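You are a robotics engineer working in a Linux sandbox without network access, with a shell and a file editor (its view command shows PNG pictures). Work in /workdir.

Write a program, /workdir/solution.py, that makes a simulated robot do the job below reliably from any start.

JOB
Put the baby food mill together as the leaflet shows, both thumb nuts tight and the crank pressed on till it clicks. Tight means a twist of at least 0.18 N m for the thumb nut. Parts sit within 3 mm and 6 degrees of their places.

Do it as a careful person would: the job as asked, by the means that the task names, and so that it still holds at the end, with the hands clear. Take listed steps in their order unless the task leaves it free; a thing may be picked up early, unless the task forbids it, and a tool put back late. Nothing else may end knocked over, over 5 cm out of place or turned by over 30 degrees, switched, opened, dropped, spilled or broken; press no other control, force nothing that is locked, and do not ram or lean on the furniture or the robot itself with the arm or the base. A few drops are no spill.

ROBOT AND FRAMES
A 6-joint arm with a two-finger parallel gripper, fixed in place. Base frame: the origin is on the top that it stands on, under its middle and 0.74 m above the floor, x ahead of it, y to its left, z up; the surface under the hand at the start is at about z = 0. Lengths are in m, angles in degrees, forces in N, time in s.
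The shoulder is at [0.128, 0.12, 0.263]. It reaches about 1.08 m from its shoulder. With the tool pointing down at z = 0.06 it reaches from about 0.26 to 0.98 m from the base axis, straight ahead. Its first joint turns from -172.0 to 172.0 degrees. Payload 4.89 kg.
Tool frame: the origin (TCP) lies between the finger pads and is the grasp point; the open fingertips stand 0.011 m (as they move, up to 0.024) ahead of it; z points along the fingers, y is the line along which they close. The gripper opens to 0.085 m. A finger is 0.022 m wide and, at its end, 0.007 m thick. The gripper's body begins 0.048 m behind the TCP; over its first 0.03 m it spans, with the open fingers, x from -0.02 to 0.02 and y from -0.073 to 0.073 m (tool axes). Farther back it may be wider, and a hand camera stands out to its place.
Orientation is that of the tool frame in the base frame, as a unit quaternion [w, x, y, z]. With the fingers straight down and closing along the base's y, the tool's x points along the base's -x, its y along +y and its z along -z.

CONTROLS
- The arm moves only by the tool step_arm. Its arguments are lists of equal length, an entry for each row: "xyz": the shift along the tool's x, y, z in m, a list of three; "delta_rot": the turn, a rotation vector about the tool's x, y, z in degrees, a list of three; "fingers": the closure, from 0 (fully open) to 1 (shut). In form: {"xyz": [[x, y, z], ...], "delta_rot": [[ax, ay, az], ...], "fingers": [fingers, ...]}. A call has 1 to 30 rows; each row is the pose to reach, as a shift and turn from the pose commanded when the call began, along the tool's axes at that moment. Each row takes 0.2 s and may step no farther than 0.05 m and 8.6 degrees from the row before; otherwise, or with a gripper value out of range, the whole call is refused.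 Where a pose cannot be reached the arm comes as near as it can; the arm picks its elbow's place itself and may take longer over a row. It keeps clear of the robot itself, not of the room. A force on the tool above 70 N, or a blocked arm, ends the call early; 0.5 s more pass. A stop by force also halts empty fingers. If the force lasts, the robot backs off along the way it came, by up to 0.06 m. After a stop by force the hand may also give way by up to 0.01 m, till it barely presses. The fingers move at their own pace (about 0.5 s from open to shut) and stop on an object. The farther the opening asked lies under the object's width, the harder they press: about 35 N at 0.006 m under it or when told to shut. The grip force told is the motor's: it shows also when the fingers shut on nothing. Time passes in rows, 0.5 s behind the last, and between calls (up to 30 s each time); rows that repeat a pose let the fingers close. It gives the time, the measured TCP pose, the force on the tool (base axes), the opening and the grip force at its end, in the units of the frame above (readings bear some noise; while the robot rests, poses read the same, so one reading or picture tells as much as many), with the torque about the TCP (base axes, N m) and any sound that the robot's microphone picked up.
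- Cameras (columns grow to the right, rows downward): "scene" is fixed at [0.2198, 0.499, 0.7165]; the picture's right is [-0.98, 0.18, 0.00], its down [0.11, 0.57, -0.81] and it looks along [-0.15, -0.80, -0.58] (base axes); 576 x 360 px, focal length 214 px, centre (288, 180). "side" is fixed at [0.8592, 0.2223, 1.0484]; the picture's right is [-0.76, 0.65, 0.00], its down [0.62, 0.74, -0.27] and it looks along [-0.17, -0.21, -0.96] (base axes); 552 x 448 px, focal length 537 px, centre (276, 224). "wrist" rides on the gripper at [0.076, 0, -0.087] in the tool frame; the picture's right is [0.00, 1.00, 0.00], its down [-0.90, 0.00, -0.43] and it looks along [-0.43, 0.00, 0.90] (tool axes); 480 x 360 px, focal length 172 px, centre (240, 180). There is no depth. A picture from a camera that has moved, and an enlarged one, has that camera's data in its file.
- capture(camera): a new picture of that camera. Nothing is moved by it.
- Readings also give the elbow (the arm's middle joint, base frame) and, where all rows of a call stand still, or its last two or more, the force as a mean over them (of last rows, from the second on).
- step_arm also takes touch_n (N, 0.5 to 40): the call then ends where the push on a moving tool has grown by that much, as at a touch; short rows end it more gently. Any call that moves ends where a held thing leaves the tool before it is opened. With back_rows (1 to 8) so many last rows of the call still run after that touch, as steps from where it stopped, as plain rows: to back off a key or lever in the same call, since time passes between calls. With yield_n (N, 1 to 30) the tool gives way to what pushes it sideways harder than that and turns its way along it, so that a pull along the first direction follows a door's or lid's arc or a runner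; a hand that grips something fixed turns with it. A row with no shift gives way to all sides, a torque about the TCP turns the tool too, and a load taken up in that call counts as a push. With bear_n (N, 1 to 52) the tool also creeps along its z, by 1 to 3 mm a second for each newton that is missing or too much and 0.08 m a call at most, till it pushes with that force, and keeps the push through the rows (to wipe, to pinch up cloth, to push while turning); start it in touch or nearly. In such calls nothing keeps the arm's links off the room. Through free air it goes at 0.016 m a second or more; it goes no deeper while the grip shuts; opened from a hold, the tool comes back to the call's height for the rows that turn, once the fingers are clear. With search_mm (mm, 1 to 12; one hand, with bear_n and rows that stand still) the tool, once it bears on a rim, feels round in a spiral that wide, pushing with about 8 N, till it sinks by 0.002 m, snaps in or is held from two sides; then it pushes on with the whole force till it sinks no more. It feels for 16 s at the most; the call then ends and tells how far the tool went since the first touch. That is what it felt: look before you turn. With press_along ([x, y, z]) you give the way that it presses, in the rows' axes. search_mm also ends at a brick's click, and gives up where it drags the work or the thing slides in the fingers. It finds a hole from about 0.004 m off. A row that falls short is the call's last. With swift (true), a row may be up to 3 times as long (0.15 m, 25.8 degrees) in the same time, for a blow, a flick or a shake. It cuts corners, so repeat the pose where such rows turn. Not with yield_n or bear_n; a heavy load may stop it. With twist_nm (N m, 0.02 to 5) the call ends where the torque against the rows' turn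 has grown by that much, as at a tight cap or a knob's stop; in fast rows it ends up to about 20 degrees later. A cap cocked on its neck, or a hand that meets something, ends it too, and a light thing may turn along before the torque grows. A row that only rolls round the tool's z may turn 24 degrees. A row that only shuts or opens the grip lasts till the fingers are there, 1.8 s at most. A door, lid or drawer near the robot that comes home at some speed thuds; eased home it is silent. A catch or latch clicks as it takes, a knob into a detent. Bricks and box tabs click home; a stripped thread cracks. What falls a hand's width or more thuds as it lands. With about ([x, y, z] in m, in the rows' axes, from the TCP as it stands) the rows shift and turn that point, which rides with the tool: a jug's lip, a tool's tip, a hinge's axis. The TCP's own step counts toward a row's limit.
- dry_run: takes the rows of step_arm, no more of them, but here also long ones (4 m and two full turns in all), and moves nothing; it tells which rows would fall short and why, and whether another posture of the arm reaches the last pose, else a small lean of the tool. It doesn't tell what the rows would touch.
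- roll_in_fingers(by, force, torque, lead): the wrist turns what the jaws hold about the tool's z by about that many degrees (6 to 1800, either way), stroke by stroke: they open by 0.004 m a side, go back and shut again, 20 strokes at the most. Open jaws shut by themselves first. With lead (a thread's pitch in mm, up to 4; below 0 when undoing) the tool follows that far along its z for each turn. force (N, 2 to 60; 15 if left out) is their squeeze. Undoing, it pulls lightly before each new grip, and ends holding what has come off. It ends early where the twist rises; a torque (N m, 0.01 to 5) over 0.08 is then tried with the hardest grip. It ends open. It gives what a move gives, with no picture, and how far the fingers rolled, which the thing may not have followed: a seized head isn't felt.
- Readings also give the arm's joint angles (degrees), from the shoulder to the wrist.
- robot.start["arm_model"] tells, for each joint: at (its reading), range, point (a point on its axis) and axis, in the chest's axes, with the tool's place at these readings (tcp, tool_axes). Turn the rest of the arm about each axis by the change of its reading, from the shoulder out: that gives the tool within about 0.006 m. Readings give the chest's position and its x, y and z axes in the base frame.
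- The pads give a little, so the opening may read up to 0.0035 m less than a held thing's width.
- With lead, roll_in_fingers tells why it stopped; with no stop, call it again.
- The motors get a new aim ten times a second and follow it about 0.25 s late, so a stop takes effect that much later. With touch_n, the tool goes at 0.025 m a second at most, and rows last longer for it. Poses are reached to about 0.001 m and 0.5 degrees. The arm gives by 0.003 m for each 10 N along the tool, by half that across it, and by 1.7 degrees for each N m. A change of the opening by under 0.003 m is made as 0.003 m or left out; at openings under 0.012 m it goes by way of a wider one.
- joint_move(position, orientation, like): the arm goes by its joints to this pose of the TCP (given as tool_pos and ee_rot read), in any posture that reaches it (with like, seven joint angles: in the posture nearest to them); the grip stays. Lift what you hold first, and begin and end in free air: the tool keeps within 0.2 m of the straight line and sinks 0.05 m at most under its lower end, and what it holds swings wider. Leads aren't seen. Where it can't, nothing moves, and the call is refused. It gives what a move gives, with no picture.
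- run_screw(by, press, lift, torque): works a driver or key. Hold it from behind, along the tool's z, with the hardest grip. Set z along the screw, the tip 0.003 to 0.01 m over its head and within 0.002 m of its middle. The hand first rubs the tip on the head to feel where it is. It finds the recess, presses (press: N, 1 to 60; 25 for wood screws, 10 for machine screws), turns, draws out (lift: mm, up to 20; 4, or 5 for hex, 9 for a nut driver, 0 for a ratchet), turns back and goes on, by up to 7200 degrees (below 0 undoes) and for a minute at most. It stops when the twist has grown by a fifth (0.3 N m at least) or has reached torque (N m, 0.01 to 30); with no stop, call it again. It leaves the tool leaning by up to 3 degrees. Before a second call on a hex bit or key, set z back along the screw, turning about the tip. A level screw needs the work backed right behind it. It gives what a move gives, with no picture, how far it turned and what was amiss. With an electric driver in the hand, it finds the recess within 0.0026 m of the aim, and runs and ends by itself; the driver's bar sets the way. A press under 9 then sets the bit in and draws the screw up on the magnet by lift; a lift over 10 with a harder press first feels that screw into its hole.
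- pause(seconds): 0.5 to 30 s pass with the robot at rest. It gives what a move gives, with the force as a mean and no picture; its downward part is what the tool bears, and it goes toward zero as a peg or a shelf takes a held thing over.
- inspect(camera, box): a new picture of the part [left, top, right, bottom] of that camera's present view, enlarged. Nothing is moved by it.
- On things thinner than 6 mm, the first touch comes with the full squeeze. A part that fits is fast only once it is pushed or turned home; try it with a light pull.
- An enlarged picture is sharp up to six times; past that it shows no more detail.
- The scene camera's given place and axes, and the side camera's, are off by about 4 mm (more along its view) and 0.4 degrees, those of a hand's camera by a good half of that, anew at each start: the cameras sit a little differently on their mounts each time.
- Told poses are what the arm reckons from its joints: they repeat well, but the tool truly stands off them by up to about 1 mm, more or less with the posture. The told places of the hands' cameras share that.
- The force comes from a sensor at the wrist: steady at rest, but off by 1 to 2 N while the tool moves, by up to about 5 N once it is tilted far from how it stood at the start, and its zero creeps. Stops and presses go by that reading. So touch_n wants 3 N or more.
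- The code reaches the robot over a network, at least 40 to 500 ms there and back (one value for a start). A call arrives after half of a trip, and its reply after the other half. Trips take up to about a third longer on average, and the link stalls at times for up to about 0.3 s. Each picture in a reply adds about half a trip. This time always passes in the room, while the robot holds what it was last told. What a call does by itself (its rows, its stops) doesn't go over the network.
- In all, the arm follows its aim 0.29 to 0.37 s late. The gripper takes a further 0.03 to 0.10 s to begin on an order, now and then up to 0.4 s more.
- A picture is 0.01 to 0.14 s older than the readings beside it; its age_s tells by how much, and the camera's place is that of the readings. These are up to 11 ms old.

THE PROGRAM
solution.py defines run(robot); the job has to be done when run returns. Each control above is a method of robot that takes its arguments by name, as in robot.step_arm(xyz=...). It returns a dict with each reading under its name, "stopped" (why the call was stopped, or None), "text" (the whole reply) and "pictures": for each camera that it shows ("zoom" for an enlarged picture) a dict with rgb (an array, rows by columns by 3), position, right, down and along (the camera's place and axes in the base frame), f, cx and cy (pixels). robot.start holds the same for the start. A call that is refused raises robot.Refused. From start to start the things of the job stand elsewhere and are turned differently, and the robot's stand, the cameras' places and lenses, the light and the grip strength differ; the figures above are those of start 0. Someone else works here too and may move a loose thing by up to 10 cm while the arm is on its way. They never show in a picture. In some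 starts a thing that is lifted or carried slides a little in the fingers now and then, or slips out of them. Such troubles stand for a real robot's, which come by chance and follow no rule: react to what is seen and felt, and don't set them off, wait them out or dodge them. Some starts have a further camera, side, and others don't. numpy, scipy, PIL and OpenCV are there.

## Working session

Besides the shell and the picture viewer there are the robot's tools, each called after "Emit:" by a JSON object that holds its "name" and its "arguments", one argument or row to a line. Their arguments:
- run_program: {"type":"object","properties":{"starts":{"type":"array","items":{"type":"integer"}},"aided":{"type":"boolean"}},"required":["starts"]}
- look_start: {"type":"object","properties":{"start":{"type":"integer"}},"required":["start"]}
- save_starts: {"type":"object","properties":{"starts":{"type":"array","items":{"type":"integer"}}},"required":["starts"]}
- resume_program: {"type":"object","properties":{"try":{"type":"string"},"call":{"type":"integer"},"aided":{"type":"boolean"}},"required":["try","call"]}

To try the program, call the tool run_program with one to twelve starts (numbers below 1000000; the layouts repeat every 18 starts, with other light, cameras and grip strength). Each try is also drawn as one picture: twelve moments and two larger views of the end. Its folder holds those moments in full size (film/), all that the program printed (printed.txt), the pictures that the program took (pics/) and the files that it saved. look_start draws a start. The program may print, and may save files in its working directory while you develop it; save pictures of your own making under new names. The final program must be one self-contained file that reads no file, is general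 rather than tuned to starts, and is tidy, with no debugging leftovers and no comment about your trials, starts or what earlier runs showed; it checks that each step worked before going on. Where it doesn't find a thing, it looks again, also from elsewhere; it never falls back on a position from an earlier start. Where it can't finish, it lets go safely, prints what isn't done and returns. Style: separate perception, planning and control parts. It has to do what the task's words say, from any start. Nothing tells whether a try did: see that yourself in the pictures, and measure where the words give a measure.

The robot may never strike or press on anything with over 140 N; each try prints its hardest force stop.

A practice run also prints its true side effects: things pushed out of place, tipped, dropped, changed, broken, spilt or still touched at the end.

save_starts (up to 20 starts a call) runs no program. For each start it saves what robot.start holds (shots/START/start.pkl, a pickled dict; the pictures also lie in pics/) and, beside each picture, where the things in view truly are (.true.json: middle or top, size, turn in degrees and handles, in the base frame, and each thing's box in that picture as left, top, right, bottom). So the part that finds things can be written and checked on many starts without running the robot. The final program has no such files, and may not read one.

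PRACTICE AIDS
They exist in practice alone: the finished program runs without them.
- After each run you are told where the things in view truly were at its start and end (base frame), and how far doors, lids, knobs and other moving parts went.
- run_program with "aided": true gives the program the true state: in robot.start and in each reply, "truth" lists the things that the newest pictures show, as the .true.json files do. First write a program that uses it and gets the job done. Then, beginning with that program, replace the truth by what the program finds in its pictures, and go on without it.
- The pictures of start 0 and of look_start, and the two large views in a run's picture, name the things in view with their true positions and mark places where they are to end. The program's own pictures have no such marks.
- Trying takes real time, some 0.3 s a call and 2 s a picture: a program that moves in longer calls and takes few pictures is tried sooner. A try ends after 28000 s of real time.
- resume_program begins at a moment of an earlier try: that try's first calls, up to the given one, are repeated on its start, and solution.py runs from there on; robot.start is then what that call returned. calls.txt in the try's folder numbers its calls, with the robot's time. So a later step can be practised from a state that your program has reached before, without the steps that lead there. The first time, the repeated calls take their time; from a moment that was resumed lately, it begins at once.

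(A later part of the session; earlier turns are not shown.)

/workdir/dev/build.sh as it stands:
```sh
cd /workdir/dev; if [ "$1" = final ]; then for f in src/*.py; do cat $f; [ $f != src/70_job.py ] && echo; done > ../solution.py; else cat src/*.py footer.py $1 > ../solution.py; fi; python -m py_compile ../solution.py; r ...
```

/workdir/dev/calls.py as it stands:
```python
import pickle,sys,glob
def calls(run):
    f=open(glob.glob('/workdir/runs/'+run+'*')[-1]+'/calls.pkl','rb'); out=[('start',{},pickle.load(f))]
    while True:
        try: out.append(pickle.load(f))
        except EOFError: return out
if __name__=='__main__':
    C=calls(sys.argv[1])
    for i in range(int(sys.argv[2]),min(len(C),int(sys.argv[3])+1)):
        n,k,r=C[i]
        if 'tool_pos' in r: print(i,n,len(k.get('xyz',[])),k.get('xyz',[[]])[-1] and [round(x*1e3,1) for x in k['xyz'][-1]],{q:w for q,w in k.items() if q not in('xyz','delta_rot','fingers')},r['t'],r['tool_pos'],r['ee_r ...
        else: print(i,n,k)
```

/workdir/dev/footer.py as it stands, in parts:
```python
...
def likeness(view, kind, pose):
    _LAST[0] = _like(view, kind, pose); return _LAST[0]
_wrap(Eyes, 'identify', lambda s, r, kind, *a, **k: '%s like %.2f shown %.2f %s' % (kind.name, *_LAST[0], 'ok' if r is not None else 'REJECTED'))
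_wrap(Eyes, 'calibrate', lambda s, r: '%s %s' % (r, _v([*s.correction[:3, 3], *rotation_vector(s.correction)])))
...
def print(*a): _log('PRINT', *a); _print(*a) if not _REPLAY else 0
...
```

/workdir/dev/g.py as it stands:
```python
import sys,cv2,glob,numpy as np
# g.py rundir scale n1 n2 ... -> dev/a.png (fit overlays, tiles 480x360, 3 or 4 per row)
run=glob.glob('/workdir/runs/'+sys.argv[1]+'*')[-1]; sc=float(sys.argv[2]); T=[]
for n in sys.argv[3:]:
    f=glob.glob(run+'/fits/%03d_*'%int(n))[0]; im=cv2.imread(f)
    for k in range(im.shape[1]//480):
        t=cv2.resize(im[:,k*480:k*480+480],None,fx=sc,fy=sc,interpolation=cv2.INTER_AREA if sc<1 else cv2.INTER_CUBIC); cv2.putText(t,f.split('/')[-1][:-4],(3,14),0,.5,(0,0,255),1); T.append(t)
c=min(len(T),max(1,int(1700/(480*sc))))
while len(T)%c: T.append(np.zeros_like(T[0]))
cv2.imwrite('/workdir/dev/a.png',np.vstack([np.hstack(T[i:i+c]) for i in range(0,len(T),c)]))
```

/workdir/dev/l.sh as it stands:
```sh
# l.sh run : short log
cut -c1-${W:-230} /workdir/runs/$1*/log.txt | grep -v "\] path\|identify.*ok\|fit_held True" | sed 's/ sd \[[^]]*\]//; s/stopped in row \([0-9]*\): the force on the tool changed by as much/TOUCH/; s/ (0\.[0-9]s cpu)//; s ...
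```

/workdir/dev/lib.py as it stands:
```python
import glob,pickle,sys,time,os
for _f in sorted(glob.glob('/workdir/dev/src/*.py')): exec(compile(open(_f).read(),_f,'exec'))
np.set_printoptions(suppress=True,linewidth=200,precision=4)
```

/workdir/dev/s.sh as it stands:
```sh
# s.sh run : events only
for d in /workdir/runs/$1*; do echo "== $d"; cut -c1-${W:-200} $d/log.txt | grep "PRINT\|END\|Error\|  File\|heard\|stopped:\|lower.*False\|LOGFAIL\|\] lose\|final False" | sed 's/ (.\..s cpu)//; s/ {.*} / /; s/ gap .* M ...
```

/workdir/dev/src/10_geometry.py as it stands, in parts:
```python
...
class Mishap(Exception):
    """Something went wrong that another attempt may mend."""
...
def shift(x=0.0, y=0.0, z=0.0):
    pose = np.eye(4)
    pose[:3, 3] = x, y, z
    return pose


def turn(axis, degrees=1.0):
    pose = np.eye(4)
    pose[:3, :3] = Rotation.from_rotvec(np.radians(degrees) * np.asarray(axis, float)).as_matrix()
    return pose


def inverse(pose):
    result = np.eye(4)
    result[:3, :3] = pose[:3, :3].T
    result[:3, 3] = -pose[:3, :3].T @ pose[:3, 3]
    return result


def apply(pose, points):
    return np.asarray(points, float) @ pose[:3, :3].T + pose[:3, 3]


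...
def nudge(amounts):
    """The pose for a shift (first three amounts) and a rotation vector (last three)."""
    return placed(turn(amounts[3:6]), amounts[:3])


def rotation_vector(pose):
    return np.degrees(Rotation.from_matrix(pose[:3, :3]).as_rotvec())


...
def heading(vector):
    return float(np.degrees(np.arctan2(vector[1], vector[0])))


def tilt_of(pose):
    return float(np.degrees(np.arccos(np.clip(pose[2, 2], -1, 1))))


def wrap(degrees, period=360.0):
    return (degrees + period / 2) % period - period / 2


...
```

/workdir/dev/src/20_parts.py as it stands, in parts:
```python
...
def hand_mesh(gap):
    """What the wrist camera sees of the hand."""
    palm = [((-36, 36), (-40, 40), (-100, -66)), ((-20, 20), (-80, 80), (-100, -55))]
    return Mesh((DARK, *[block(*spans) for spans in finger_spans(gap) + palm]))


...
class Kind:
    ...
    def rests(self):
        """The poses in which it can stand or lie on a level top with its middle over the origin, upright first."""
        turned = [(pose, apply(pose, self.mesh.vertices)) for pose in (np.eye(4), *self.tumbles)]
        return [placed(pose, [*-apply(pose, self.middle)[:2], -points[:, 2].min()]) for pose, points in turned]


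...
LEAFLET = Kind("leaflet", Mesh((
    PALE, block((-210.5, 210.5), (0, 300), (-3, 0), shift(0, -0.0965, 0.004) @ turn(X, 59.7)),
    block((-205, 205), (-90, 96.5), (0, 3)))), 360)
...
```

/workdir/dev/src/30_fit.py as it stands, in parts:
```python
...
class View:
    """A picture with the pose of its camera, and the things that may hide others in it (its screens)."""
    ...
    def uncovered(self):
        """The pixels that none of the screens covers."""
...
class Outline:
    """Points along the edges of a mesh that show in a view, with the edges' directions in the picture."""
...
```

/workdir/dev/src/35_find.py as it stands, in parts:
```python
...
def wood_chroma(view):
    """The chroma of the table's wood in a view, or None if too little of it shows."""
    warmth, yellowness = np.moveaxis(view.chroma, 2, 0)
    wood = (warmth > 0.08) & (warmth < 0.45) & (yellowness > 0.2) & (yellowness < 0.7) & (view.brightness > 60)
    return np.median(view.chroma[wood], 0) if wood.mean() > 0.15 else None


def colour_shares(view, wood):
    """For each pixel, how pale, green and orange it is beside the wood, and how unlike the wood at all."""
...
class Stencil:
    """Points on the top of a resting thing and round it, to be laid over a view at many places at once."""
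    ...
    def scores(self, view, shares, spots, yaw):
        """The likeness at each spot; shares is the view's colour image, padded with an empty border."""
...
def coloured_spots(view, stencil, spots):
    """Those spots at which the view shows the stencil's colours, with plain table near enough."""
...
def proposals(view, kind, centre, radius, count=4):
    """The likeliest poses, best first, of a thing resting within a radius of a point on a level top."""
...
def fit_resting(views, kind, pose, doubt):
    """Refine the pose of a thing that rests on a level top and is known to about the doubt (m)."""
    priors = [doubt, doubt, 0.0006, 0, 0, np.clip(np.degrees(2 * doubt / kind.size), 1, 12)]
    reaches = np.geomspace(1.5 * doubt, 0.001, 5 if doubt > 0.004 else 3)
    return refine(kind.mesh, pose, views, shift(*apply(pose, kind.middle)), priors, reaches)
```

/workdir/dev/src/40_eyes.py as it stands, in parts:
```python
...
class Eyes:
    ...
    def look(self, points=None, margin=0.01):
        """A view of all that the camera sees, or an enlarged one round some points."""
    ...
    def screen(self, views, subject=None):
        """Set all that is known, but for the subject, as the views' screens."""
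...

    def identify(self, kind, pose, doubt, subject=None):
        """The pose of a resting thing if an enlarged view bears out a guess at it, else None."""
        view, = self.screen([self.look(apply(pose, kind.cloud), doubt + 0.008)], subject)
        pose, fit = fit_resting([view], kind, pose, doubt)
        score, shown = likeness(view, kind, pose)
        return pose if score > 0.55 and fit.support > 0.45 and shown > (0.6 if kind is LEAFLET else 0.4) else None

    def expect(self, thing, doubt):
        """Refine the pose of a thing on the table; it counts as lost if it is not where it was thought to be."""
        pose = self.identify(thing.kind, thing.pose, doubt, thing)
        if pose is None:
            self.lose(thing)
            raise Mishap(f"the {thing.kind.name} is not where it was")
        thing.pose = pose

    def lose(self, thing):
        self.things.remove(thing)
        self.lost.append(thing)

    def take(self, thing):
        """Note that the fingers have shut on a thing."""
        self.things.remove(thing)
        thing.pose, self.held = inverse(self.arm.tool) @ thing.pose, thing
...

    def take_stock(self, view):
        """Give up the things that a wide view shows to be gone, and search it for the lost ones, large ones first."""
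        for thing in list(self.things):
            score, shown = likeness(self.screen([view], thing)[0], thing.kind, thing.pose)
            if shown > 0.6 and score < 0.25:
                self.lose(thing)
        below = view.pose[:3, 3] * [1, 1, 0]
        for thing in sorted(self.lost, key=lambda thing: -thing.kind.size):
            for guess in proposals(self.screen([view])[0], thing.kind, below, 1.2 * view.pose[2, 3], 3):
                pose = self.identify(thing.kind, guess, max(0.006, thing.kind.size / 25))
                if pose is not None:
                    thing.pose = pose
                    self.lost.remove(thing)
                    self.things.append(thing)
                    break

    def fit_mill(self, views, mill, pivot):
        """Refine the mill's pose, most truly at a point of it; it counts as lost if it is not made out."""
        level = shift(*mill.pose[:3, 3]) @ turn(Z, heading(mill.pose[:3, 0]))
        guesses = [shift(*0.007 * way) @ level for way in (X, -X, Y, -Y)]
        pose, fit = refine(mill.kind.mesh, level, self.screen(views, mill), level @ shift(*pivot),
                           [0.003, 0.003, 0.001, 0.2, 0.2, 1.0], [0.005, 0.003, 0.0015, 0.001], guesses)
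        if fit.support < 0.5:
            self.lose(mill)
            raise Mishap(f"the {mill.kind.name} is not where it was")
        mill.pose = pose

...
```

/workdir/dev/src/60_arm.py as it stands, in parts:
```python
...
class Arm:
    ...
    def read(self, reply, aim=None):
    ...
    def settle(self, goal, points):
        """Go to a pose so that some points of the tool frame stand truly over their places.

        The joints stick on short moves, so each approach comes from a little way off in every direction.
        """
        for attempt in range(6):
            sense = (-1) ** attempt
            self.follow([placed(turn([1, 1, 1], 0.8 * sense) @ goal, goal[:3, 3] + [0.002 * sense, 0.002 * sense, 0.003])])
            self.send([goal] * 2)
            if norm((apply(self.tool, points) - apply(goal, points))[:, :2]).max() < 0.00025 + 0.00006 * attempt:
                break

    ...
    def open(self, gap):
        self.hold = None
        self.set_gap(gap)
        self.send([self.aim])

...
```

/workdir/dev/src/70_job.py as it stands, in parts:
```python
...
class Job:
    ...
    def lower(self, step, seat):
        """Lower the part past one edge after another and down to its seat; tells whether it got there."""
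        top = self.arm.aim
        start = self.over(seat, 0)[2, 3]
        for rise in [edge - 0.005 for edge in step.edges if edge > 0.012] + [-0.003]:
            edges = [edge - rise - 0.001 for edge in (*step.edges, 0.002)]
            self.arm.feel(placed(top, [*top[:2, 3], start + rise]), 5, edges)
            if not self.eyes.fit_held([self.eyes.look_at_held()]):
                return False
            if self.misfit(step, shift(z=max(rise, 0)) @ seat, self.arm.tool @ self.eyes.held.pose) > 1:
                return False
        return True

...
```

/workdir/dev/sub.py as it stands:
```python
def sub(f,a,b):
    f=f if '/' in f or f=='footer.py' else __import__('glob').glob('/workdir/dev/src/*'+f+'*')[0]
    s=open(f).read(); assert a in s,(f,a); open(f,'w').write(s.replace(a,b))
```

```bash
cd /workdir/dev; ls ../runs | tail -3; grep -n "sleeve" ../runs/017_start2/log.txt | head -12 | cut -c1-220; echo; sh l.sh 017_start1 | grep "settle\|lower\|inspect\|>>" | cut -c1-210
```

```text
016_start2
017_start1
017_start2
28:[24 31s]   fit#11 sleeve (687.4 -240.8 0.0 | yaw -0.3 tilt 0.0) d [2.03 0.86 0.01 -0.00 0.00 -0.30] sd [0.21 0.21 0.60 0.00 0.00 9.79] sup 0.91 n 75
29:[24 31s] identify sleeve like 0.82 shown 1.00 ok (0.1s cpu)
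109:[109 156s] transfer sleeve pick (687.4 -240.8 36.4 | yaw 149.7 tilt 180.0) roll -2 str 0.684 -> (582.5 25.9 130.3 | yaw 170.6 tilt 179.9) roll -3 final True (1.0s cpu)
111:[111 161s]   fit#43 sleeve (687.1 -239.2 0.3 | yaw 2.2 tilt 0.0) d [-0.29 1.61 0.27 -0.00 0.00 2.46] sd [0.18 0.11 0.44 0.00 0.00 4.16] sup 0.99 n 195
112:[111 161s] identify sleeve like 0.61 shown 1.00 ok (0.1s cpu)
114:[114 165s]   fit#44 sleeve (687.0 -238.6 0.1 | yaw 5.8 tilt 0.0) d [-0.08 0.52 -0.21 -0.00 0.00 3.63] sd [0.18 0.10 0.26 0.00 0.00 3.36] sup 0.98 n 243
115:[114 165s] identify sleeve like 0.40 shown 1.00 REJECTED (0.1s cpu)
116:[114 165s] lose sleeve (0.0s cpu)
117:[114 165s] PRINT sleeve on the shaft: the sleeve is not where it was
119:[118 170s]   fit#45 sleeve (687.4 -240.7 0.0 | yaw -0.8 tilt 0.0) d [3.41 -2.51 0.03 -0.00 0.00 -0.84] sd [0.21 0.18 0.60 0.00 0.00 9.34] sup 0.95 n 82
120:[118 170s] identify sleeve like 0.82 shown 1.00 ok (0.1s cpu)
121:[118 170s] transfer sleeve pick (687.4 -240.7 36.4 | yaw 149.2 tilt 180.0) roll -2 str 0.684 -> (582.5 25.9 130.3 | yaw 170.6 tilt 179.9) roll -3 final True (0.9s cpu)

[50 81s] settle err [-0.52 -0.3  -0.3   0.08]
[54 89s] lower hopper True (-0.5 0.1 59.5 | yaw -0.3 tilt 0.5)
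[58 94s] inspect hopper (0.2 -0.2 58.3 | yaw -0.9 tilt 0.4) misfit 0.31
[77 133s] settle err [-0.11  0.19]
[79 137s] lower sieve disc True (-0.0 -0.4 63.1 | yaw -135.1 tilt 1.3)
[83 142s] inspect sieve disc (-0.1 -0.4 62.4 | yaw -135.1 tilt 0.2) misfit 0.16
[100 178s] settle err [0.14 0.21]
[104 185s] lower paddle True (-0.6 -0.2 64.4 | yaw -0.3 tilt 1.6)
[108 190s] inspect paddle (-0.2 -0.3 64.2 | yaw -1.0 tilt 0.4) misfit 0.23
[123 219s] settle err [-0.11 -0.03]
[127 228s] lower sleeve True (-0.2 -0.7 95.3 | yaw -120.8 tilt 0.3)
[131 233s] inspect sleeve (-0.7 -0.5 94.7 | yaw -120.3 tilt 0.0) misfit 0.24
[156 276s] settle err [-0.43 -0.   -0.21  0.37]
[162 287s] lower bridge bar True (0.3 0.1 124.3 | yaw 0.2 tilt 0.6)
[166 292s] inspect bridge bar (0.8 -0.2 124.0 | yaw -0.4 tilt 0.4) misfit 0.38
[189 335s] settle err [-0.05  0.39]
[191 339s] lower thumb nut True (82.2 -0.7 137.3 | yaw -151.1 tilt 0.3)
[195 344s] inspect thumb nut (81.7 -1.0 137.0 | yaw -151.4 tilt 0.3) misfit 0.46
[198 348s] inspect thumb nut (82.0 -1.1 137.6 | yaw -149.1 tilt 0.3) misfit 0.50
[200 353s] settle err [ 0.01 -0.09]
[202 408s]   >> roll_in_fingers {'by': 720, 'torque': 0.25, 'lead': 1.0} [0.5018, 0.1086, 0.1645] gap 0.0413 F [0.6, -1.6, -0.5] M [0.21, 0.1, 0.0] fingers rolled: 720.0
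[203 458s]   >> roll_in_fingers {'by': 720, 'torque': 0.25, 'lead': 1.0} [0.5, 0.1091, 0.1622] gap 0.0413 F [0.9, -0.3, -1.1] M [0.03, 0.1, -0.01] fingers rolled: 720.0
[204 509s]   >> roll_in_fingers {'by': 720, 'torque': 0.25, 'lead': 1.0} [0.5004, 0.1088, 0.1596] gap 0.0413 F [-0.2, -0.4, -0.7] M [0.05, -0.04, 0.03] fingers rolled: 720.0
[205 521s]   >> roll_in_fingers {'by': 720, 'torque': 0.25, 'lead': 1.0} [0.4999, 0.1085, 0.1598] gap 0.0413 F [0.3, -0.3, -0.3] M [0.04, 0.05, -0.02] fingers rolled: 0.0 / stopped: the twist at the wrist rose 
[208 524s] inspect thumb nut (81.8 -1.1 131.1 | yaw -150.1 tilt 0.1) misfit 0.52
[225 558s] settle err [0.26 0.12]
[227 561s] lower thumb nut False (-82.3 -0.1 141.4 | yaw -150.3 tilt 0.5)
[234 572s] settle err [0.06 0.16]
[236 575s] lower thumb nut False (-81.8 -0.1 142.1 | yaw -150.1 tilt 0.5)
[247 592s] settle err [ 0.11 -0.29]
[249 595s] lower thumb nut False (-81.1 0.0 142.3 | yaw -149.5 tilt 0.4)
[256 606s] settle err [-0.11  0.08]
[258 609s] lower thumb nut True (-82.5 0.1 138.4 | yaw -149.7 tilt 0.2)
[262 614s] inspect thumb nut (-82.5 0.2 138.1 | yaw -149.4 tilt 0.1) misfit 0.27
[265 618s] inspect thumb nut (-82.5 0.3 138.1 | yaw -148.9 tilt 0.1) misfit 0.28
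[277 639s] settle err [-0.19  0.29]
[279 693s]   >> roll_in_fingers {'by': 720, 'torque': 0.25, 'lead': 1.0} [0.6412, 0.0256, 0.1662] gap 0.0415 F [0.9, -1.7, -0.2] M [0.22, 0.13, -0.01] fingers rolled: 720.0
[280 745s]   >> roll_in_fingers {'by': 720, 'torque': 0.25, 'lead': 1.0} [0.6413, 0.0253, 0.1643] gap 0.0415 F [0.7, -1.2, -1.0] M [0.16, 0.08, 0.01] fingers rolled: 720.0
[281 796s]   >> roll_in_fingers {'by': 720, 'torque': 0.25, 'lead': 1.0} [0.641, 0.0252, 0.1619] gap 0.0415 F [0.7, -1.2, -0.6] M [0.15, 0.09, 0.01] fingers rolled: 720.0
[282 808s]   >> roll_in_fingers {'by': 720, 'torque': 0.25, 'lead': 1.0} [0.641, 0.0253, 0.1621] gap 0.0413 F [0.4, -1.5, -1.3] M [0.21, 0.06, 0.01] fingers rolled: 0.0 / stopped: the twist at the wrist rose to
[285 811s] inspect thumb nut (-82.4 0.3 132.2 | yaw -150.2 tilt 0.3) misfit 0.26
[308 854s] settle err [-0.14  0.37]
[312 861s] lower crank True (0.3 -0.3 139.7 | yaw -0.1 tilt 0.5)
[316 866s] inspect crank (0.3 -0.2 139.6 | yaw -0.4 tilt 0.5) misfit 0.22
[325 882s] settle err [ 0.21 -0.27]
[327 888s]   >> step_arm {'bear_n': 12} [0.5712, 0.0667, 0.1826] gap 0.0 F [-1.9, -1.2, 13.3] M [0.13, -0.02, 0.02] 
[328 891s]   >> step_arm {'bear_n': 20} [0.571, 0.0665, 0.1817] gap 0.0 F [-2.1, -0.2, 18.1] M [0.21, 0.13, 0.02] heard: snap
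[332 896s] inspect crank (0.3 -0.7 138.4 | yaw -0.4 tilt 0.4) misfit 0.32
```

```bash
cd /workdir/dev; python g.py 017_start2 1 43 44; python - <<'EOF'
from lib import *
from calls import calls
C=calls('017_start1')
def T(r):
    w,x,y,z=r['ee_rot']; t=shift(*r['tool_pos']); t[:3,:3]=Rotation.from_quat([x,y,z,w]).as_matrix(); return t
# settle sequences: print measured pose after each landing, relative to their mean
for a,b in ((39,50),(145,156),(266,277),(297,308)):
    L=[T(C[i][2]) for i in range(a+1,b+1,2)]
    print(a,b,[len(C[i][1].get('xyz',[])) for i in range(a,b+1)])
    m=np.mean([t[:3,3] for t in L],0)
    for t in L: print('  ',np.round((t[:3,3]-m)*1e3,2),np.round(rotation_vector(t@inverse(L[0])),2))
EOF
```

```text
39 50 [3, 2, 3, 2, 3, 2, 3, 2, 3, 2, 3, 2]
   [ 0.08  0.28 -0.3 ] [0. 0. 0.]
   [-0.12 -0.32  0.  ] [-0.24 -0.08 -0.02]
   [ 0.28 -0.22  0.  ] [ 0.09 -0.13 -0.02]
   [ 0.08  0.38 -0.2 ] [-0.25 -0.17 -0.15]
   [-0.02  0.18  0.4 ] [ 0.11  0.   -0.11]
   [-0.32 -0.32  0.1 ] [-0.29 -0.41 -0.08]Traceback (most recent call last):
  File "<stdin>", line 8, in <module>
  File "<stdin>", line 5, in T
KeyError: 'ee_rot'
```

View /workdir/dev/a.png

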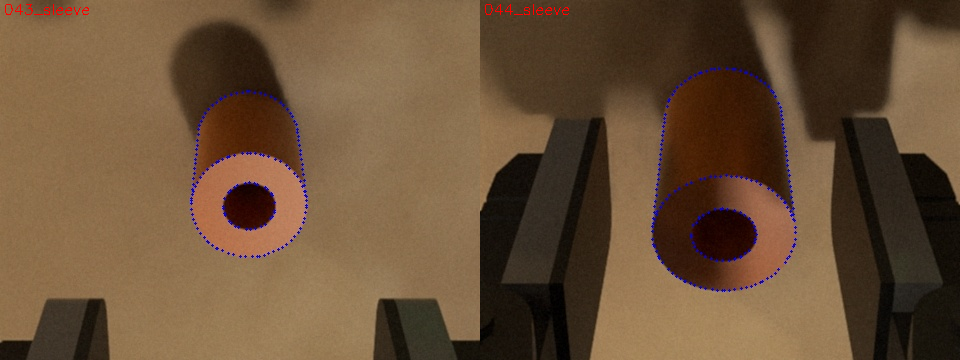

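```bash
cd /workdir/dev; python - <<'EOF'
from sub import sub
s=open('src/40_eyes.py').read()
i=s.index('    def identify'); j=s.index('    def lose')
s=s[:i]+'''    def identify(self, kind, pose, doubt, subject=None):
        """Try a guess at a resting thing's pose on an enlarged view; gives its merit (0 if false) and the true pose."""
        view, = self.screen([self.look(apply(pose, kind.cloud), doubt + 0.008)], subject)
        pose, fit = fit_resting([view], kind, pose, doubt)
        score, shown = likeness(view, kind, pose)
        true = fit.support > 0.45 and score > 0.1 and fit.support + score > 1.05
        return true * (shown > (0.6 if kind is LEAFLET else 0.4)) * (fit.support + score / 2), pose

    def confirm(self, thing, doubt):
        """Refine the pose of a thing on the table, or count it as lost; tells whether it is where it was."""
        merit, pose = self.identify(thing.kind, thing.pose, doubt, thing)
        if merit:
            thing.pose = pose
        else:
            self.lose(thing)
        return merit > 0

    def expect(self, thing, doubt):
        if not self.confirm(thing, doubt):
            raise Mishap(f"the {thing.kind.name} is not where it was")

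'''+s[j:]
i=s.index('    def take_stock'); j=s.index('    def fit_mill')
s=s[:i]+'''    def take_stock(self, view):
        """Give up the things that a wide view shows to be gone, and search it for the lost ones, large ones first."""
        for thing in list(self.things):
            score, shown = likeness(self.screen([view], thing)[0], thing.kind, thing.pose)
            if shown > 0.6 and score < 0.3:
                self.confirm(thing, 0.008)
        below = view.pose[:3, 3] * [1, 1, 0]
        for thing in sorted(self.lost, key=lambda thing: -thing.kind.size):
            best, pose = 0.0, None
            for guess in proposals(self.screen([view])[0], thing.kind, below, 1.2 * view.pose[2, 3]):
                if best < 1.2:
                    found = self.identify(thing.kind, guess, max(0.006, thing.kind.size / 25))
                    best, pose = max((best, pose), found, key=lambda pair: pair[0])
            if best:
                turned = abs(wrap(heading(pose[:3, 0]) - heading(thing.pose[:3, 0]))) > 90
                thing.pose = pose @ turn(Z, 180 * (turned and thing.kind.period == 180 and tilt_of(pose) < 5))
                self.lost.remove(thing)
                self.things.append(thing)

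'''+s[j:]
open('src/40_eyes.py','w').write(s)
sub('footer.py',"'ok' if r is not None else 'REJECTED'","'ok' if r[0] else 'REJECTED'")
sub('arm','0.00025 + 0.00006 * attempt','0.00036 + 0.00005 * attempt')
sub('job','start + rise]), 5, edges)','start + rise]), 12, edges)')
EOF
sh build.sh
```

```text
(no output)
```

Emit:
{"name": "run_program", "arguments": {
  "starts": [2,3,4,6]
}}

```text
start 2: the program ran to its end; ended at 353 s after 251 calls; force stops 0; side effects: none; picture: runs/018_start2/film.png
truly, at the start (base frame, m): food mill pot middle [0.582, 0.028, 0.071], turned 51.0 degrees; mill hopper middle [0.909, -0.158, 0.033], turned 143.0 degrees; sieve disc middle [0.852, -0.382, 0.009], turned 135.0 degrees; mill paddle middle [0.726, -0.308, 0.044], turned 33.0 degrees; pressure sleeve middle [0.687, -0.238, 0.015], turned -169.0 degrees; bridge bar middle [0.766, -0.197, 0.004], turned 136.0 degrees; thumb nut middle [0.665, -0.176, 0.008], turned 91.0 degrees; thumb nut middle [0.879, -0.305, 0.008], turned -44.0 degrees; mill crank middle [0.73, -0.039, 0.011], turned 23.0 degrees
truly, at the end (base frame, m): food mill pot middle [0.582, 0.028, 0.071], turned 51.0 degrees; mill hopper middle [0.582, 0.027, 0.092], turned -129.0 degrees; sieve disc middle [0.582, 0.027, 0.071], turned 156.0 degrees; mill paddle middle [0.582, 0.027, 0.108], turned 50.0 degrees; pressure sleeve middle [0.582, 0.027, 0.109], turned -154.0 degrees; bridge bar middle [0.582, 0.027, 0.128], turned -129.0 degrees; thumb nut middle [0.665, -0.176, 0.008], turned 91.0 degrees; thumb nut middle [0.879, -0.305, 0.008], turned -44.0 degrees; mill crank middle [0.73, -0.039, 0.011], turned 23.0 degrees; food mill leaflet middle [0.315, -0.159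, 0.133], turned 131.0 degrees
first thumb nut tight: the thumb nut is not where it was
first thumb nut tight: the thumb nut is not where it was
first thumb nut tight: the thumb nut is not where it was
first thumb nut tight: the thumb nut is not where it was
first thumb nut tight: the thumb nut is not where it was
first thumb nut tight: the thumb nut is not where it was
first thumb nut tight: the thumb nut is not where it was
first thumb nut tight: the thumb nut is not where it was
Not done: first thumb nut tight, second thumb nut tight, crank pressed on

start 3: the program ran to its end; ended at 78 s after 49 calls; force stops 0; side effects: none; picture: runs/018_start3/film.png
truly, at the start (base frame, m): food mill pot middle [0.524, -0.298, 0.071], turned 106.0 degrees; mill hopper middle [0.573, -0.662, 0.033], turned 86.0 degrees; sieve disc middle [0.334, -0.755, 0.009], turned -175.0 degrees; mill paddle middle [0.332, -0.646, 0.044], turned 1.0 degrees; pressure sleeve middle [0.391, -0.589, 0.015], turned 113.0 degrees; bridge bar middle [0.47, -0.62, 0.004], turned 90.0 degrees; thumb nut middle [0.391, -0.536, 0.008], turned -76.0 degrees; thumb nut middle [0.426, -0.695, 0.008], turned -89.0 degrees; mill crank middle [0.548, -0.525, 0.02], turned 176.0 degrees
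truly, at the end (base frame, m): food mill pot middle [0.524, -0.298, 0.071], turned 106.0 degrees; mill hopper middle [0.573, -0.662, 0.033], turned 86.0 degrees; sieve disc middle [0.334, -0.755, 0.009], turned -175.0 degrees; mill paddle middle [0.332, -0.646, 0.044], turned 1.0 degrees; pressure sleeve middle [0.391, -0.589, 0.015], turned 113.0 degrees; bridge bar middle [0.47, -0.62, 0.004], turned 90.0 degrees; thumb nut middle [0.391, -0.536, 0.008], turned -76.0 degrees; thumb nut middle [0.426, -0.695, 0.008], turned -89.0 degrees; mill crank middle [0.548, -0.525, 0.02], turned 176.0 degrees
ill)
    ~~~~~~~~~~~~~~~~^^^^^^^^^^
  File "solution.py", line 1255, in survey
    raise Mishap("the pot or the leaflet is not to be seen")
<run_path>.Mishap: the pot or the leaflet is not to be seen

start 4: the program ran to its end; ended at 740 s after 258 calls; force stops 0; side effects: none; picture: runs/018_start4/film.png
truly, at the start (base frame, m): food mill pot middle [0.642, 0.078, 0.071], turned -145.0 degrees; mill hopper middle [0.916, -0.117, 0.033], turned 135.0 degrees; sieve disc middle [0.791, -0.327, 0.009], turned 175.0 degrees; mill paddle middle [0.741, -0.221, 0.044], turned 39.0 degrees; pressure sleeve middle [0.829, -0.238, 0.015], turned -163.0 degrees; bridge bar middle [0.806, -0.141, 0.004], turned 135.0 degrees; thumb nut middle [0.695, -0.149, 0.008], turned 141.0 degrees; thumb nut middle [0.905, -0.25, 0.008], turned 62.0 degrees; mill crank middle [0.82, -0.004, 0.011], turned -127.0 degrees; food mill leaflet middle [0.405, -0.096, 0.133], turned 133.0 degrees
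truly, at the end (base frame, m): food mill pot middle [0.64, 0.078, 0.071], turned -145.0 degrees; mill hopper middle [0.64, 0.078, 0.091], turned -145.0 degrees; sieve disc middle [0.641, 0.078, 0.071], turned -144.0 degrees; mill paddle middle [0.641, 0.078, 0.108], turned 34.0 degrees; pressure sleeve middle [0.642, 0.078, 0.109], turned -145.0 degrees; bridge bar middle [0.641, 0.078, 0.128], turned -145.0 degrees; thumb nut middle [0.707, 0.125, 0.14], turned -180.0 degrees; thumb nut middle [0.573, 0.031, 0.14], turned 112.0 degrees; mill crank middle [0.82, -0.004, 0.011], turned -127.0 degrees
hopper on the studs: the hopper is not where it was
crank pressed on: there is no way to take the crank
crank pressed on: there is no way to take the crank
crank pressed on: there is no way to take the crank
crank pressed on: there is no way to take the crank
crank pressed on: there is no way to take the crank
crank pressed on: there is no way to take the crank
crank pressed on: there is no way to take the crank
crank pressed on: there is no way to take the crank
Not done: crank pressed on

start 6: the program ran to its end; ended at 717 s after 275 calls; force stops 0; side effects: none; picture: runs/018_start6/film.png
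truly, at the start (base frame, m): food mill pot middle [0.631, -0.041, 0.071], turned -14.0 degrees; mill hopper middle [0.945, -0.196, 0.033], turned 141.0 degrees; sieve disc middle [0.85, -0.425, 0.009], turned -166.0 degrees; mill paddle middle [0.79, -0.298, 0.044], turned 49.0 degrees; pressure sleeve middle [0.737, -0.209, 0.015], turned -167.0 degrees; bridge bar middle [0.841, -0.247, 0.004], turned 135.0 degrees; thumb nut middle [0.72, -0.26, 0.008], turned -48.0 degrees; thumb nut middle [0.944, -0.36, 0.008], turned -32.0 degrees; mill crank middle [0.826, -0.102, 0.02], turned -121.0 degrees; food mill leaflet middle [0.398, -0.159, 0.133], turned 130.0 degrees
truly, at the end (base frame, m): food mill pot middle [0.629, -0.04, 0.071], turned -14.0 degrees; mill hopper middle [0.629, -0.041, 0.091], turned 166.0 degrees; sieve disc middle [0.63, -0.04, 0.071], turned 169.0 degrees; mill paddle middle [0.63, -0.04, 0.108], turned -15.0 degrees; pressure sleeve middle [0.63, -0.04, 0.109], turned 175.0 degrees; bridge bar middle [0.629, -0.04, 0.128], turned 166.0 degrees; thumb nut middle [0.709, -0.06, 0.14], turned -47.0 degrees; thumb nut middle [0.55, -0.021, 0.14], turned -32.0 degrees; mill crank middle [0.606, -0.034, 0.158], turned 166.0 degrees; food mill leaflet middle [0.398, -0.159, 0.133], turned 130.0 degrees
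The mill is put together.
```

```bash
cd /workdir/dev; sh s.sh 018
```

```text
== /workdir/runs/018_start2
[187 254s] lose thumb nut
[187 254s] PRINT first thumb nut tight: the thumb nut is not where it was
[196 267s] lose thumb nut
[196 267s] PRINT first thumb nut tight: the thumb nut is not where it was
[205 281s] lose thumb nut
[205 281s] PRINT first thumb nut tight: the thumb nut is not where it was
[214 295s] lose thumb nut
[214 295s] PRINT first thumb nut tight: the thumb nut is not where it was
[223 309s] lose thumb nut
[223 309s] PRINT first thumb nut tight: the thumb nut is not where it was
[232 323s] lose thumb nut
[232 323s] PRINT first thumb nut tight: the thumb nut is not where it was
[241 337s] lose thumb nut
[241 337s] PRINT first thumb nut tight: the thumb nut is not where it was
[250 350s] lose thumb nut
[250 350s] PRINT first thumb nut tight: the thumb nut is not where it was
[251 353s] PRINT Not done: first thumb nut tight, second thumb nut tight, crank pressed on
[251 353s] END
== /workdir/runs/018_start3
  File "solution.py", line 1570, in run
  File "solution.py", line 1483, in run
  File "solution.py", line 1255, in survey
[49 77s] END
== /workdir/runs/018_start4
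[35 46s] lose hopper
[35 46s] PRINT hopper on the studs: the hopper is not where it was
[213 472s]   >> roll_in_fingers [0.708, 0.1265, 0.1616] fingers rolled: 8.0 / stopped: the twist at the wri
[247 682s]   >> roll_in_fingers [0.5726, 0.0315, 0.162] fingers rolled: 8.0 / stopped: the twist at the wris
[250 684s] PRINT crank pressed on: there is no way to take the crank
[251 692s] PRINT crank pressed on: there is no way to take the crank
[252 699s] PRINT crank pressed on: there is no way to take the crank
[253 706s] PRINT crank pressed on: there is no way to take the crank
[254 712s] PRINT crank pressed on: there is no way to take the crank
[255 719s] PRINT crank pressed on: there is no way to take the crank
[256 726s] PRINT crank pressed on: there is no way to take the crank
[257 733s] PRINT crank pressed on: there is no way to take the crank
[258 740s] PRINT Not done: crank pressed on
[258 740s] END
== /workdir/runs/018_start6
[195 432s]   >> roll_in_fingers [0.7116, -0.0614, 0.1607] fingers rolled: 7.0 / stopped: the twist at th
[235 654s]   >> roll_in_fingers [0.5499, -0.0214, 0.1604] fingers rolled: 17.0 / stopped: the twist at the
[270 710s]   >> step_arm [0.6304, -0.0412, 0.1822] heard: snap
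[275 717s] PRINT The mill is put together.
[275 717s] END
```

```bash
cd /workdir/dev; sed -n '/\[18[0-9]/p' ../runs/018_start2/log.txt | cut -c1-200 | head -12; echo; grep -v "\] path" ../runs/018_start3/log.txt | cut -c1-150 | sed 's/ d \[.*sup/ sup/' | head -40; echo; sed -n '/^\[3[0-9] /p' ../runs/018_start4/log.txt | cut -c1-170 | sed 's/ sd \[.*sup/ sup/'; grep "crank" ../runs/018_start4/log.txt | head -5 | cut -c1-200
```

```text
[182 243s]   fit#73 mill (582.8 26.8 -0.9 | yaw 51.0 tilt 0.0) d [-0.22 -0.08 -0.16 -0.02 -0.01 0.29] sd [0.21 0.18 0.46 0.16 0.16 0.19] sup 0.88 n 249
[182 243s]   fit#74 bar (582.7 26.9 124.0 | yaw 50.8 tilt 0.1) d [0.08 0.06 0.88 -0.02 0.06 -0.20] sd [0.21 0.15 0.59 0.97 0.46 0.09] sup 0.97 n 419
[182 243s] inspect bridge bar (0.1 0.1 124.9 | yaw -0.2 tilt 0.1) misfit 0.40 (0.6s cpu)
[182 243s] transfer thumb nut pick (666.0 -178.0 27.4 | yaw 148.4 tilt 180.0) roll 3 str 0.633 -> (634.3 90.5 164.0 | yaw -129.0 tilt 180.0) roll -55 final True (0.8s cpu)
[182 243s] path top 0.21 n 20 slack 0.022 (0.1s cpu)
[184 249s]   fit#75 nut (665.9 -176.6 -0.4 | yaw -0.4 tilt 0.0) d [-0.16 1.40 -0.37 -0.00 0.00 1.17] sd [0.14 0.09 0.35 0.00 0.00 2.72] sup 0.84 n 280
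[184 249s] identify thumb nut like 0.61 shown 1.00 ok (0.1s cpu)
[186 254s] feel left 0.2 F [-0.4  0.4  0.4]  (0.0s cpu)
[187 254s]   fit#76 nut (665.7 -176.3 -0.3 | yaw -1.5 tilt 0.0) d [-0.18 0.30 0.05 -0.00 -0.00 -1.05] sd [0.14 0.08 0.21 0.00 0.00 2.21] sup 0.79 n 292
[187 254s] identify thumb nut like 0.18 shown 1.00 REJECTED (0.1s cpu)
[187 254s] lose thumb nut (0.0s cpu)
[187 254s] PRINT first thumb nut tight: the thumb nut is not where it was

[3 5s] calibrate True [-2.07 0.08 -3.71 -0.02 -0.04 0.06] (0.1s cpu)
[6 6s]   fit#1 leaflet (218.0 -300.1 -0.0 | yaw -97.1 tilt 0.0) sup 0.38 n 2
[6 6s] identify leaflet like 0.43 shown 0.78 REJECTED (0.1s cpu)
[7 6s]   fit#2 leaflet (211.4 -215.0 0.0 | yaw -94.4 tilt 0.0) sup 0.45 n 275
[7 6s] identify leaflet like 0.05 shown 0.88 REJECTED (0.1s cpu)
[8 6s]   fit#3 leaflet (508.3 -172.7 -0.0 | yaw 93.5 tilt 0.0) sup 0.18 n 341
[8 6s] identify leaflet like 0.29 shown 1.00 REJECTED (0.1s cpu)
[9 6s]   fit#4 pot (523.6 -297.8 -0.1 | yaw 106.3 tilt 0.0) sup 0.80 n 356
[9 6s] identify pot like 0.94 shown 1.00 ok (0.1s cpu)
[12 13s]   fit#5 leaflet (232.4 -306.5 -0.1 | yaw 78.5 tilt 0.0) sup 0.36 n 24
[12 13s] identify leaflet like 0.35 shown 1.00 REJECTED (0.1s cpu)
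[13 13s]   fit#6 leaflet (207.9 -305.6 -0.1 | yaw -96.0 tilt 0.0) sup 0.51 n 
[13 13s] identify leaflet like 0.08 shown 1.00 REJECTED (0.1s cpu)
[16 19s]   fit#7 leaflet (65.7 98.5 0.0 | yaw -141.4 tilt 0.0) sup 0.13 n 163
[16 19s] identify leaflet like 0.23 shown 0.77 REJECTED (0.1s cpu)
[19 27s]   fit#8 leaflet (-63.8 -836.6 0.0 | yaw -9.0 tilt 0.0) sup 0.29 n 34
[19 27s] identify leaflet like 0.21 shown 0.95 REJECTED (0.1s cpu)
[20 27s]   fit#9 leaflet (5.4 -848.4 0.0 | yaw 167.4 tilt 0.0) sup 0.35 n 135
[20 27s] identify leaflet like 0.32 shown 0.84 REJECTED (0.1s cpu)
[21 27s]   fit#10 leaflet (217.4 -323.0 0.0 | yaw -121.6 tilt 0.0) sup 0.25 n
[21 27s] identify leaflet like 0.25 shown 1.00 REJECTED (0.1s cpu)
[25 38s]   fit#11 leaflet (157.6 230.6 0.0 | yaw 13.0 tilt 0.0) sup 0.28 n 354
[25 38s] identify leaflet like 0.40 shown 1.00 REJECTED (0.1s cpu)
[26 38s]   fit#12 leaflet (53.1 184.8 0.0 | yaw 53.1 tilt 0.0) sup 0.21 n 285
[26 38s] identify leaflet like 0.20 shown 0.91 REJECTED (0.1s cpu)
[27 38s]   fit#13 leaflet (71.6 198.7 0.0 | yaw 14.5 tilt 0.0) sup 0.29 n 3
[27 38s] identify leaflet like 0.46 shown 1.00 REJECTED (0.1s cpu)
[30 45s]   fit#14 leaflet (256.1 -242.5 0.0 | yaw 91.1 tilt 0.0) sup 0.25 n 197
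[30 45s] identify leaflet like 0.57 shown 0.73 REJECTED (0.1s cpu)
[31 45s]   fit#15 leaflet (252.6 -206.4 -0.0 | yaw -83.4 tilt 0.0) sup 0.25 n 2
[31 45s] identify leaflet like 0.28 shown 0.79 REJECTED (0.1s cpu)
[34 50s]   fit#16 leaflet (215.9 -309.8 0.0 | yaw -96.8 tilt 0.0) sup 0.47 n 4
[34 50s] identify leaflet like 0.25 shown 1.00 REJECTED (0.1s cpu)
[37 56s]   fit#17 leaflet (177.1 225.5 -0.0 | yaw 21.3 tilt 0.0) sup 0.31 n 29
[37 56s] identify leaflet like 0.21 shown 0.96 REJECTED (0.1s cpu)
[41 65s]   fit#18 leaflet (7.5 -864.1 0.0 | yaw 172.0 tilt 0.0) sup 0.26 n 1
[41 65s] identify leaflet like 0.29 shown 0.90 REJECTED (0.1s cpu)
[42 65s]   fit#19 leaflet (219.5 -311.0 -0.0 | yaw -87.4 tilt 0.0) sup 0.31 
[42 65s] identify leaflet like 0.19 shown 1.00 REJECTED (0.1s cpu)
[43 65s]   fit#20 leaflet (78.2 -853.4 0.0 | yaw 84.2 tilt 0.0) sup 0.14 n 25

[30 34s]   fit#17 nut (906.5 -248.0 0.0 | yaw 0.3 tilt 0.0) d [3.72 0.55 0.04 -0.00 -0.00 0.27] sup 0.93 n 94
[30 34s] identify thumb nut like 0.94 shown 1.00 ok (0.1s cpu)
[31 34s]   fit#18 nut (695.6 -147.5 0.0 | yaw -0.3 tilt 0.0) d [0.85 1.08 0.02 -0.00 0.00 -0.34] sup 0.73 n 123
[31 34s] identify thumb nut like 0.82 shown 1.00 ok (0.1s cpu)
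[32 34s]   fit#19 nut (706.3 -148.7 0.0 | yaw -0.8 tilt 0.0) d [-0.47 -0.17 0.00 0.00 -0.00 -0.81] sup 0.16 n 122
[32 34s] identify thumb nut like 0.20 shown 1.00 REJECTED (0.1s cpu)
[33 34s]   fit#20 nut (695.6 -147.4 0.0 | yaw 0.2 tilt 0.0) d [0.84 -10.87 0.03 0.00 0.00 0.16] sup 0.72 n 123
[33 34s] identify thumb nut like 0.85 shown 1.00 ok (0.1s cpu)
[33 34s] transfer hopper pick (859.9 -148.5 68.6 | yaw 120.4 tilt 160.0) roll 36 str 0.787 -> (664.6 18.7 127.7 | yaw -159.8 tilt 160.0) roll -39 final True (0.4s cpu)
[33 34s] path top 0.38 n 19 slack 0.040 (0.0s cpu)
[35 46s]   fit#21 hopper (915.8 -113.1 -0.3 | yaw -43.9 tilt 0.0) d [-1.39 1.92 0.00 0.00 -0.00 0.69] sup 0.15 n 296
[35 46s] identify hopper like 0.05 shown 0.90 REJECTED (0.1s cpu)
[35 46s] lose hopper (0.0s cpu)
[35 46s] PRINT hopper on the studs: the hopper is not where it was
[36 49s] path top 0.32 n 14 slack 0.040 (0.0s cpu)
[39 52s]   fit#22 hopper (948.8 -157.6 -0.6 | yaw 135.7 tilt 0.0) d [3.52 -5.01 -0.64 0.00 0.00 -2.34] sup 0.90 n 330
[39 52s] identify hopper like 0.96 shown 1.00 ok (0.1s cpu)
[39 52s] transfer hopper pick (891.7 -191.4 68.2 | yaw 120.7 tilt 160.0) roll 34 str 0.840 -> (664.6 18.7 127.7 | yaw -159.8 tilt 160.0) roll -39 final True (0.4s cpu)
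[39 52s] path top 0.32 n 16 slack 0.040 (0.0s cpu)
[24 34s]   fit#11 crank (851.1 5.2 11.0 | yaw -127.7 tilt 90.0) d [1.70 2.76 -0.01 0.00 -0.00 -7.72] sd [0.25 0.25 0.58 0.00 0.00 0.32] sup 0.64 n 247
[24 34s] identify crank like 0.85 shown 1.00 ok (0.1s cpu)
[25 34s]   fit#12 crank (836.7 19.8 11.0 | yaw -157.8 tilt 90.0) d [-1.03 4.67 0.00 -0.00 0.00 7.16] sd [0.32 0.29 0.59 0.00 0.00 0.48] sup 0.34 n 250
[25 34s] identify crank like 0.39 shown 1.00 REJECTED (0.1s cpu)
[26 34s]   fit#13 crank (791.6 -72.5 11.0 | yaw 52.6 tilt 90.0) d [-0.37 3.44 -0.04 -0.00 -0.00 -7.36] sd [0.32 0.28 0.59 0.00 0.00 0.62] sup 0.35 n 252
```

```bash
cd /workdir/dev; python - <<'EOF'
from lib import *
from calls import calls
C=calls('018_start3')
ims=[r['pictures']['wrist']['rgb'][:,:,::-1] for n,k,r in C if n=='capture']
print(len(ims), C[0][2]['pictures'].keys())
sc=cv2.resize(C[0][2]['pictures']['scene']['rgb'][:,:,::-1],(480,360))
ims=[sc]+ims[:8]
cv2.imwrite('a.png',np.vstack([np.hstack(ims[i:i+3]) for i in (0,3,6)]))
EOF
```

```text
10 dict_keys(['scene', 'wrist', 'side'])
```

View /workdir/dev/a.png

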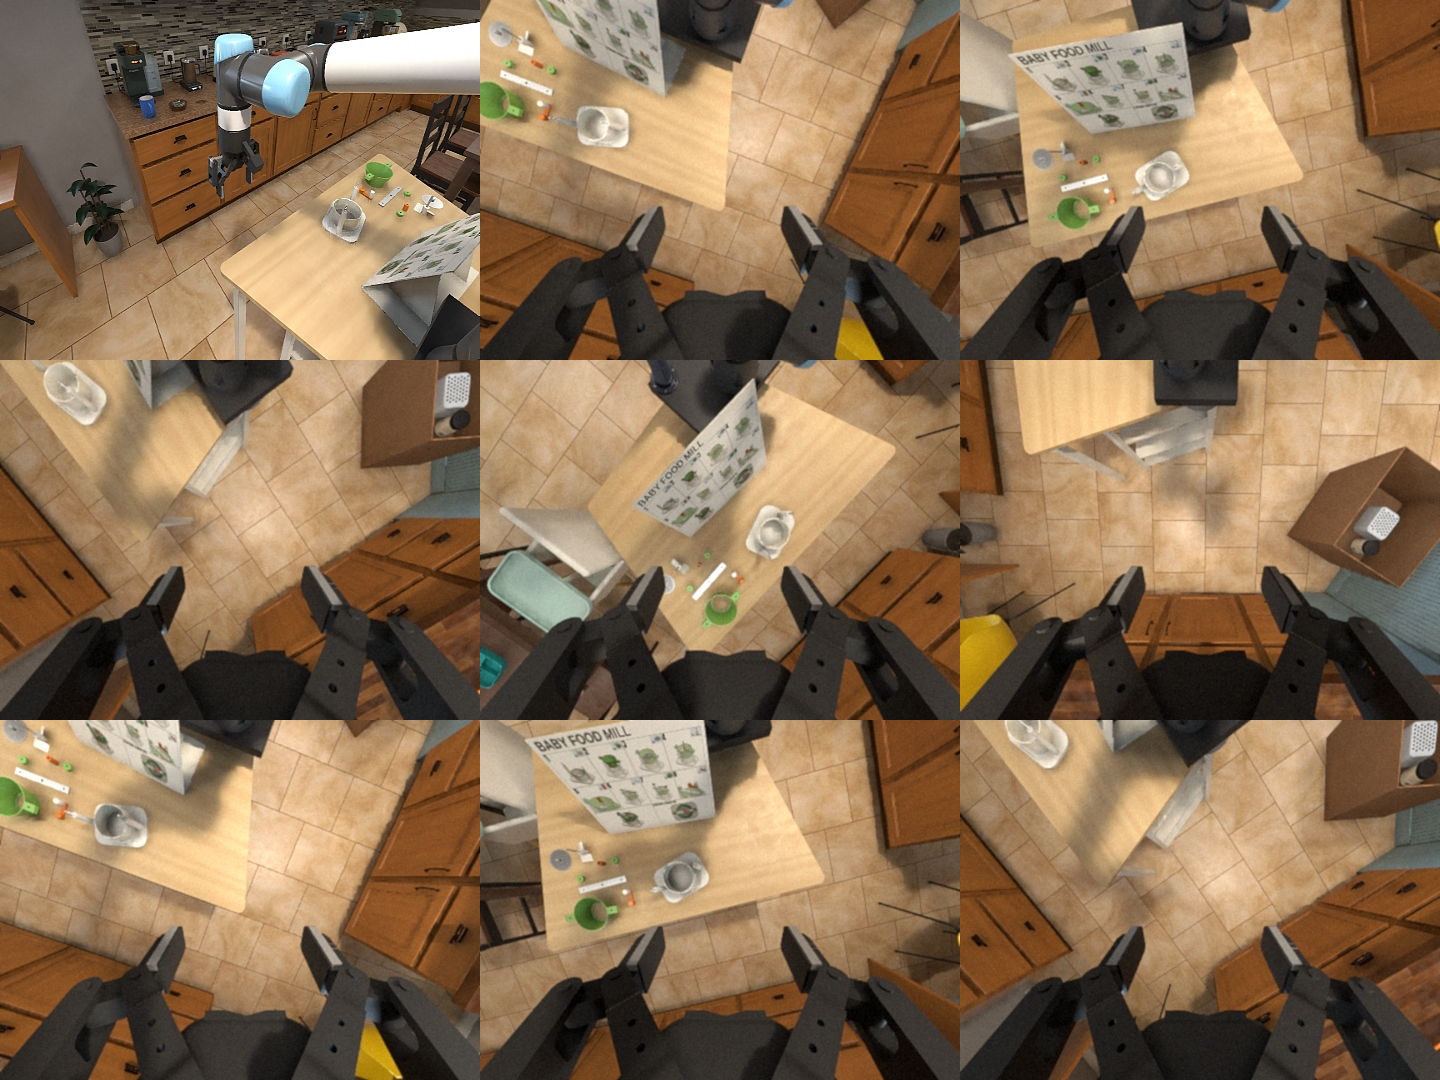

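```bash
cd /workdir/dev; cat > t5.py <<'EOF'
from lib import *
from calls import calls
C=calls('018_start3')
P=[r['pictures']['wrist'] for n,k,r in C if n=='capture']
out=[]
for i in (1,3,6):
    v=View(P[i],nudge([-.00207,0,-.0037,0,0,0])); w=wood_chroma(v); v.colours=colour_shares(v,w); v.screens=[(hand_mesh(.085),v.tool)]
    pose,fit=fit_resting([v],LEAFLET,shift(.21,-.30)@turn(Z,85),.03)
    print(w,pose[:2,3],heading(pose[:3,0]),fit.support,likeness(v,LEAFLET,pose))
    st=Stencil(LEAFLET,LEAFLET.rests[0]); sh=np.pad(v.colours*v.uncovered()[:,:,None],((1,1),(1,1),(0,0)))
    sp=apply(pose,LEAFLET.middle)[None]*[1,1,0]
    print(st.scores(v,sh,sp,heading(pose[:3,0])),len(coloured_spots(v,st,sp)))
    im=np.ascontiguousarray(P[i]['rgb'][:,:,::-1])
    for q in Outline(LEAFLET.mesh,inverse(v.pose)@pose,v,700,5).pixels: cv2.circle(im,tuple(np.round(q).astype(int)),1,(255,0,0),-1)
    out.append(np.vstack([im,np.uint8(v.colours[:,:,:3]*255)]))
cv2.imwrite('a.png',np.hstack(out))
EOF
python t5.py
```

```text
[0.1948 0.2952] [ 0.2135 -0.3047] 84.73897899001041 1.0 (0.7170814275741577, np.float64(1.0))
[0.4355] 1
[0.1881 0.2938] [ 0.2141 -0.3021] 84.95410857415064 0.9803921568627451 (0.7468096613883972, np.float64(1.0))
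[0.4487] 1
[0.1967 0.2942] [ 0.2139 -0.3048] 84.56810806522017 0.9922480620155039 (0.785290002822876, np.float64(0.9777337951509154))
[0.4417] 1
```

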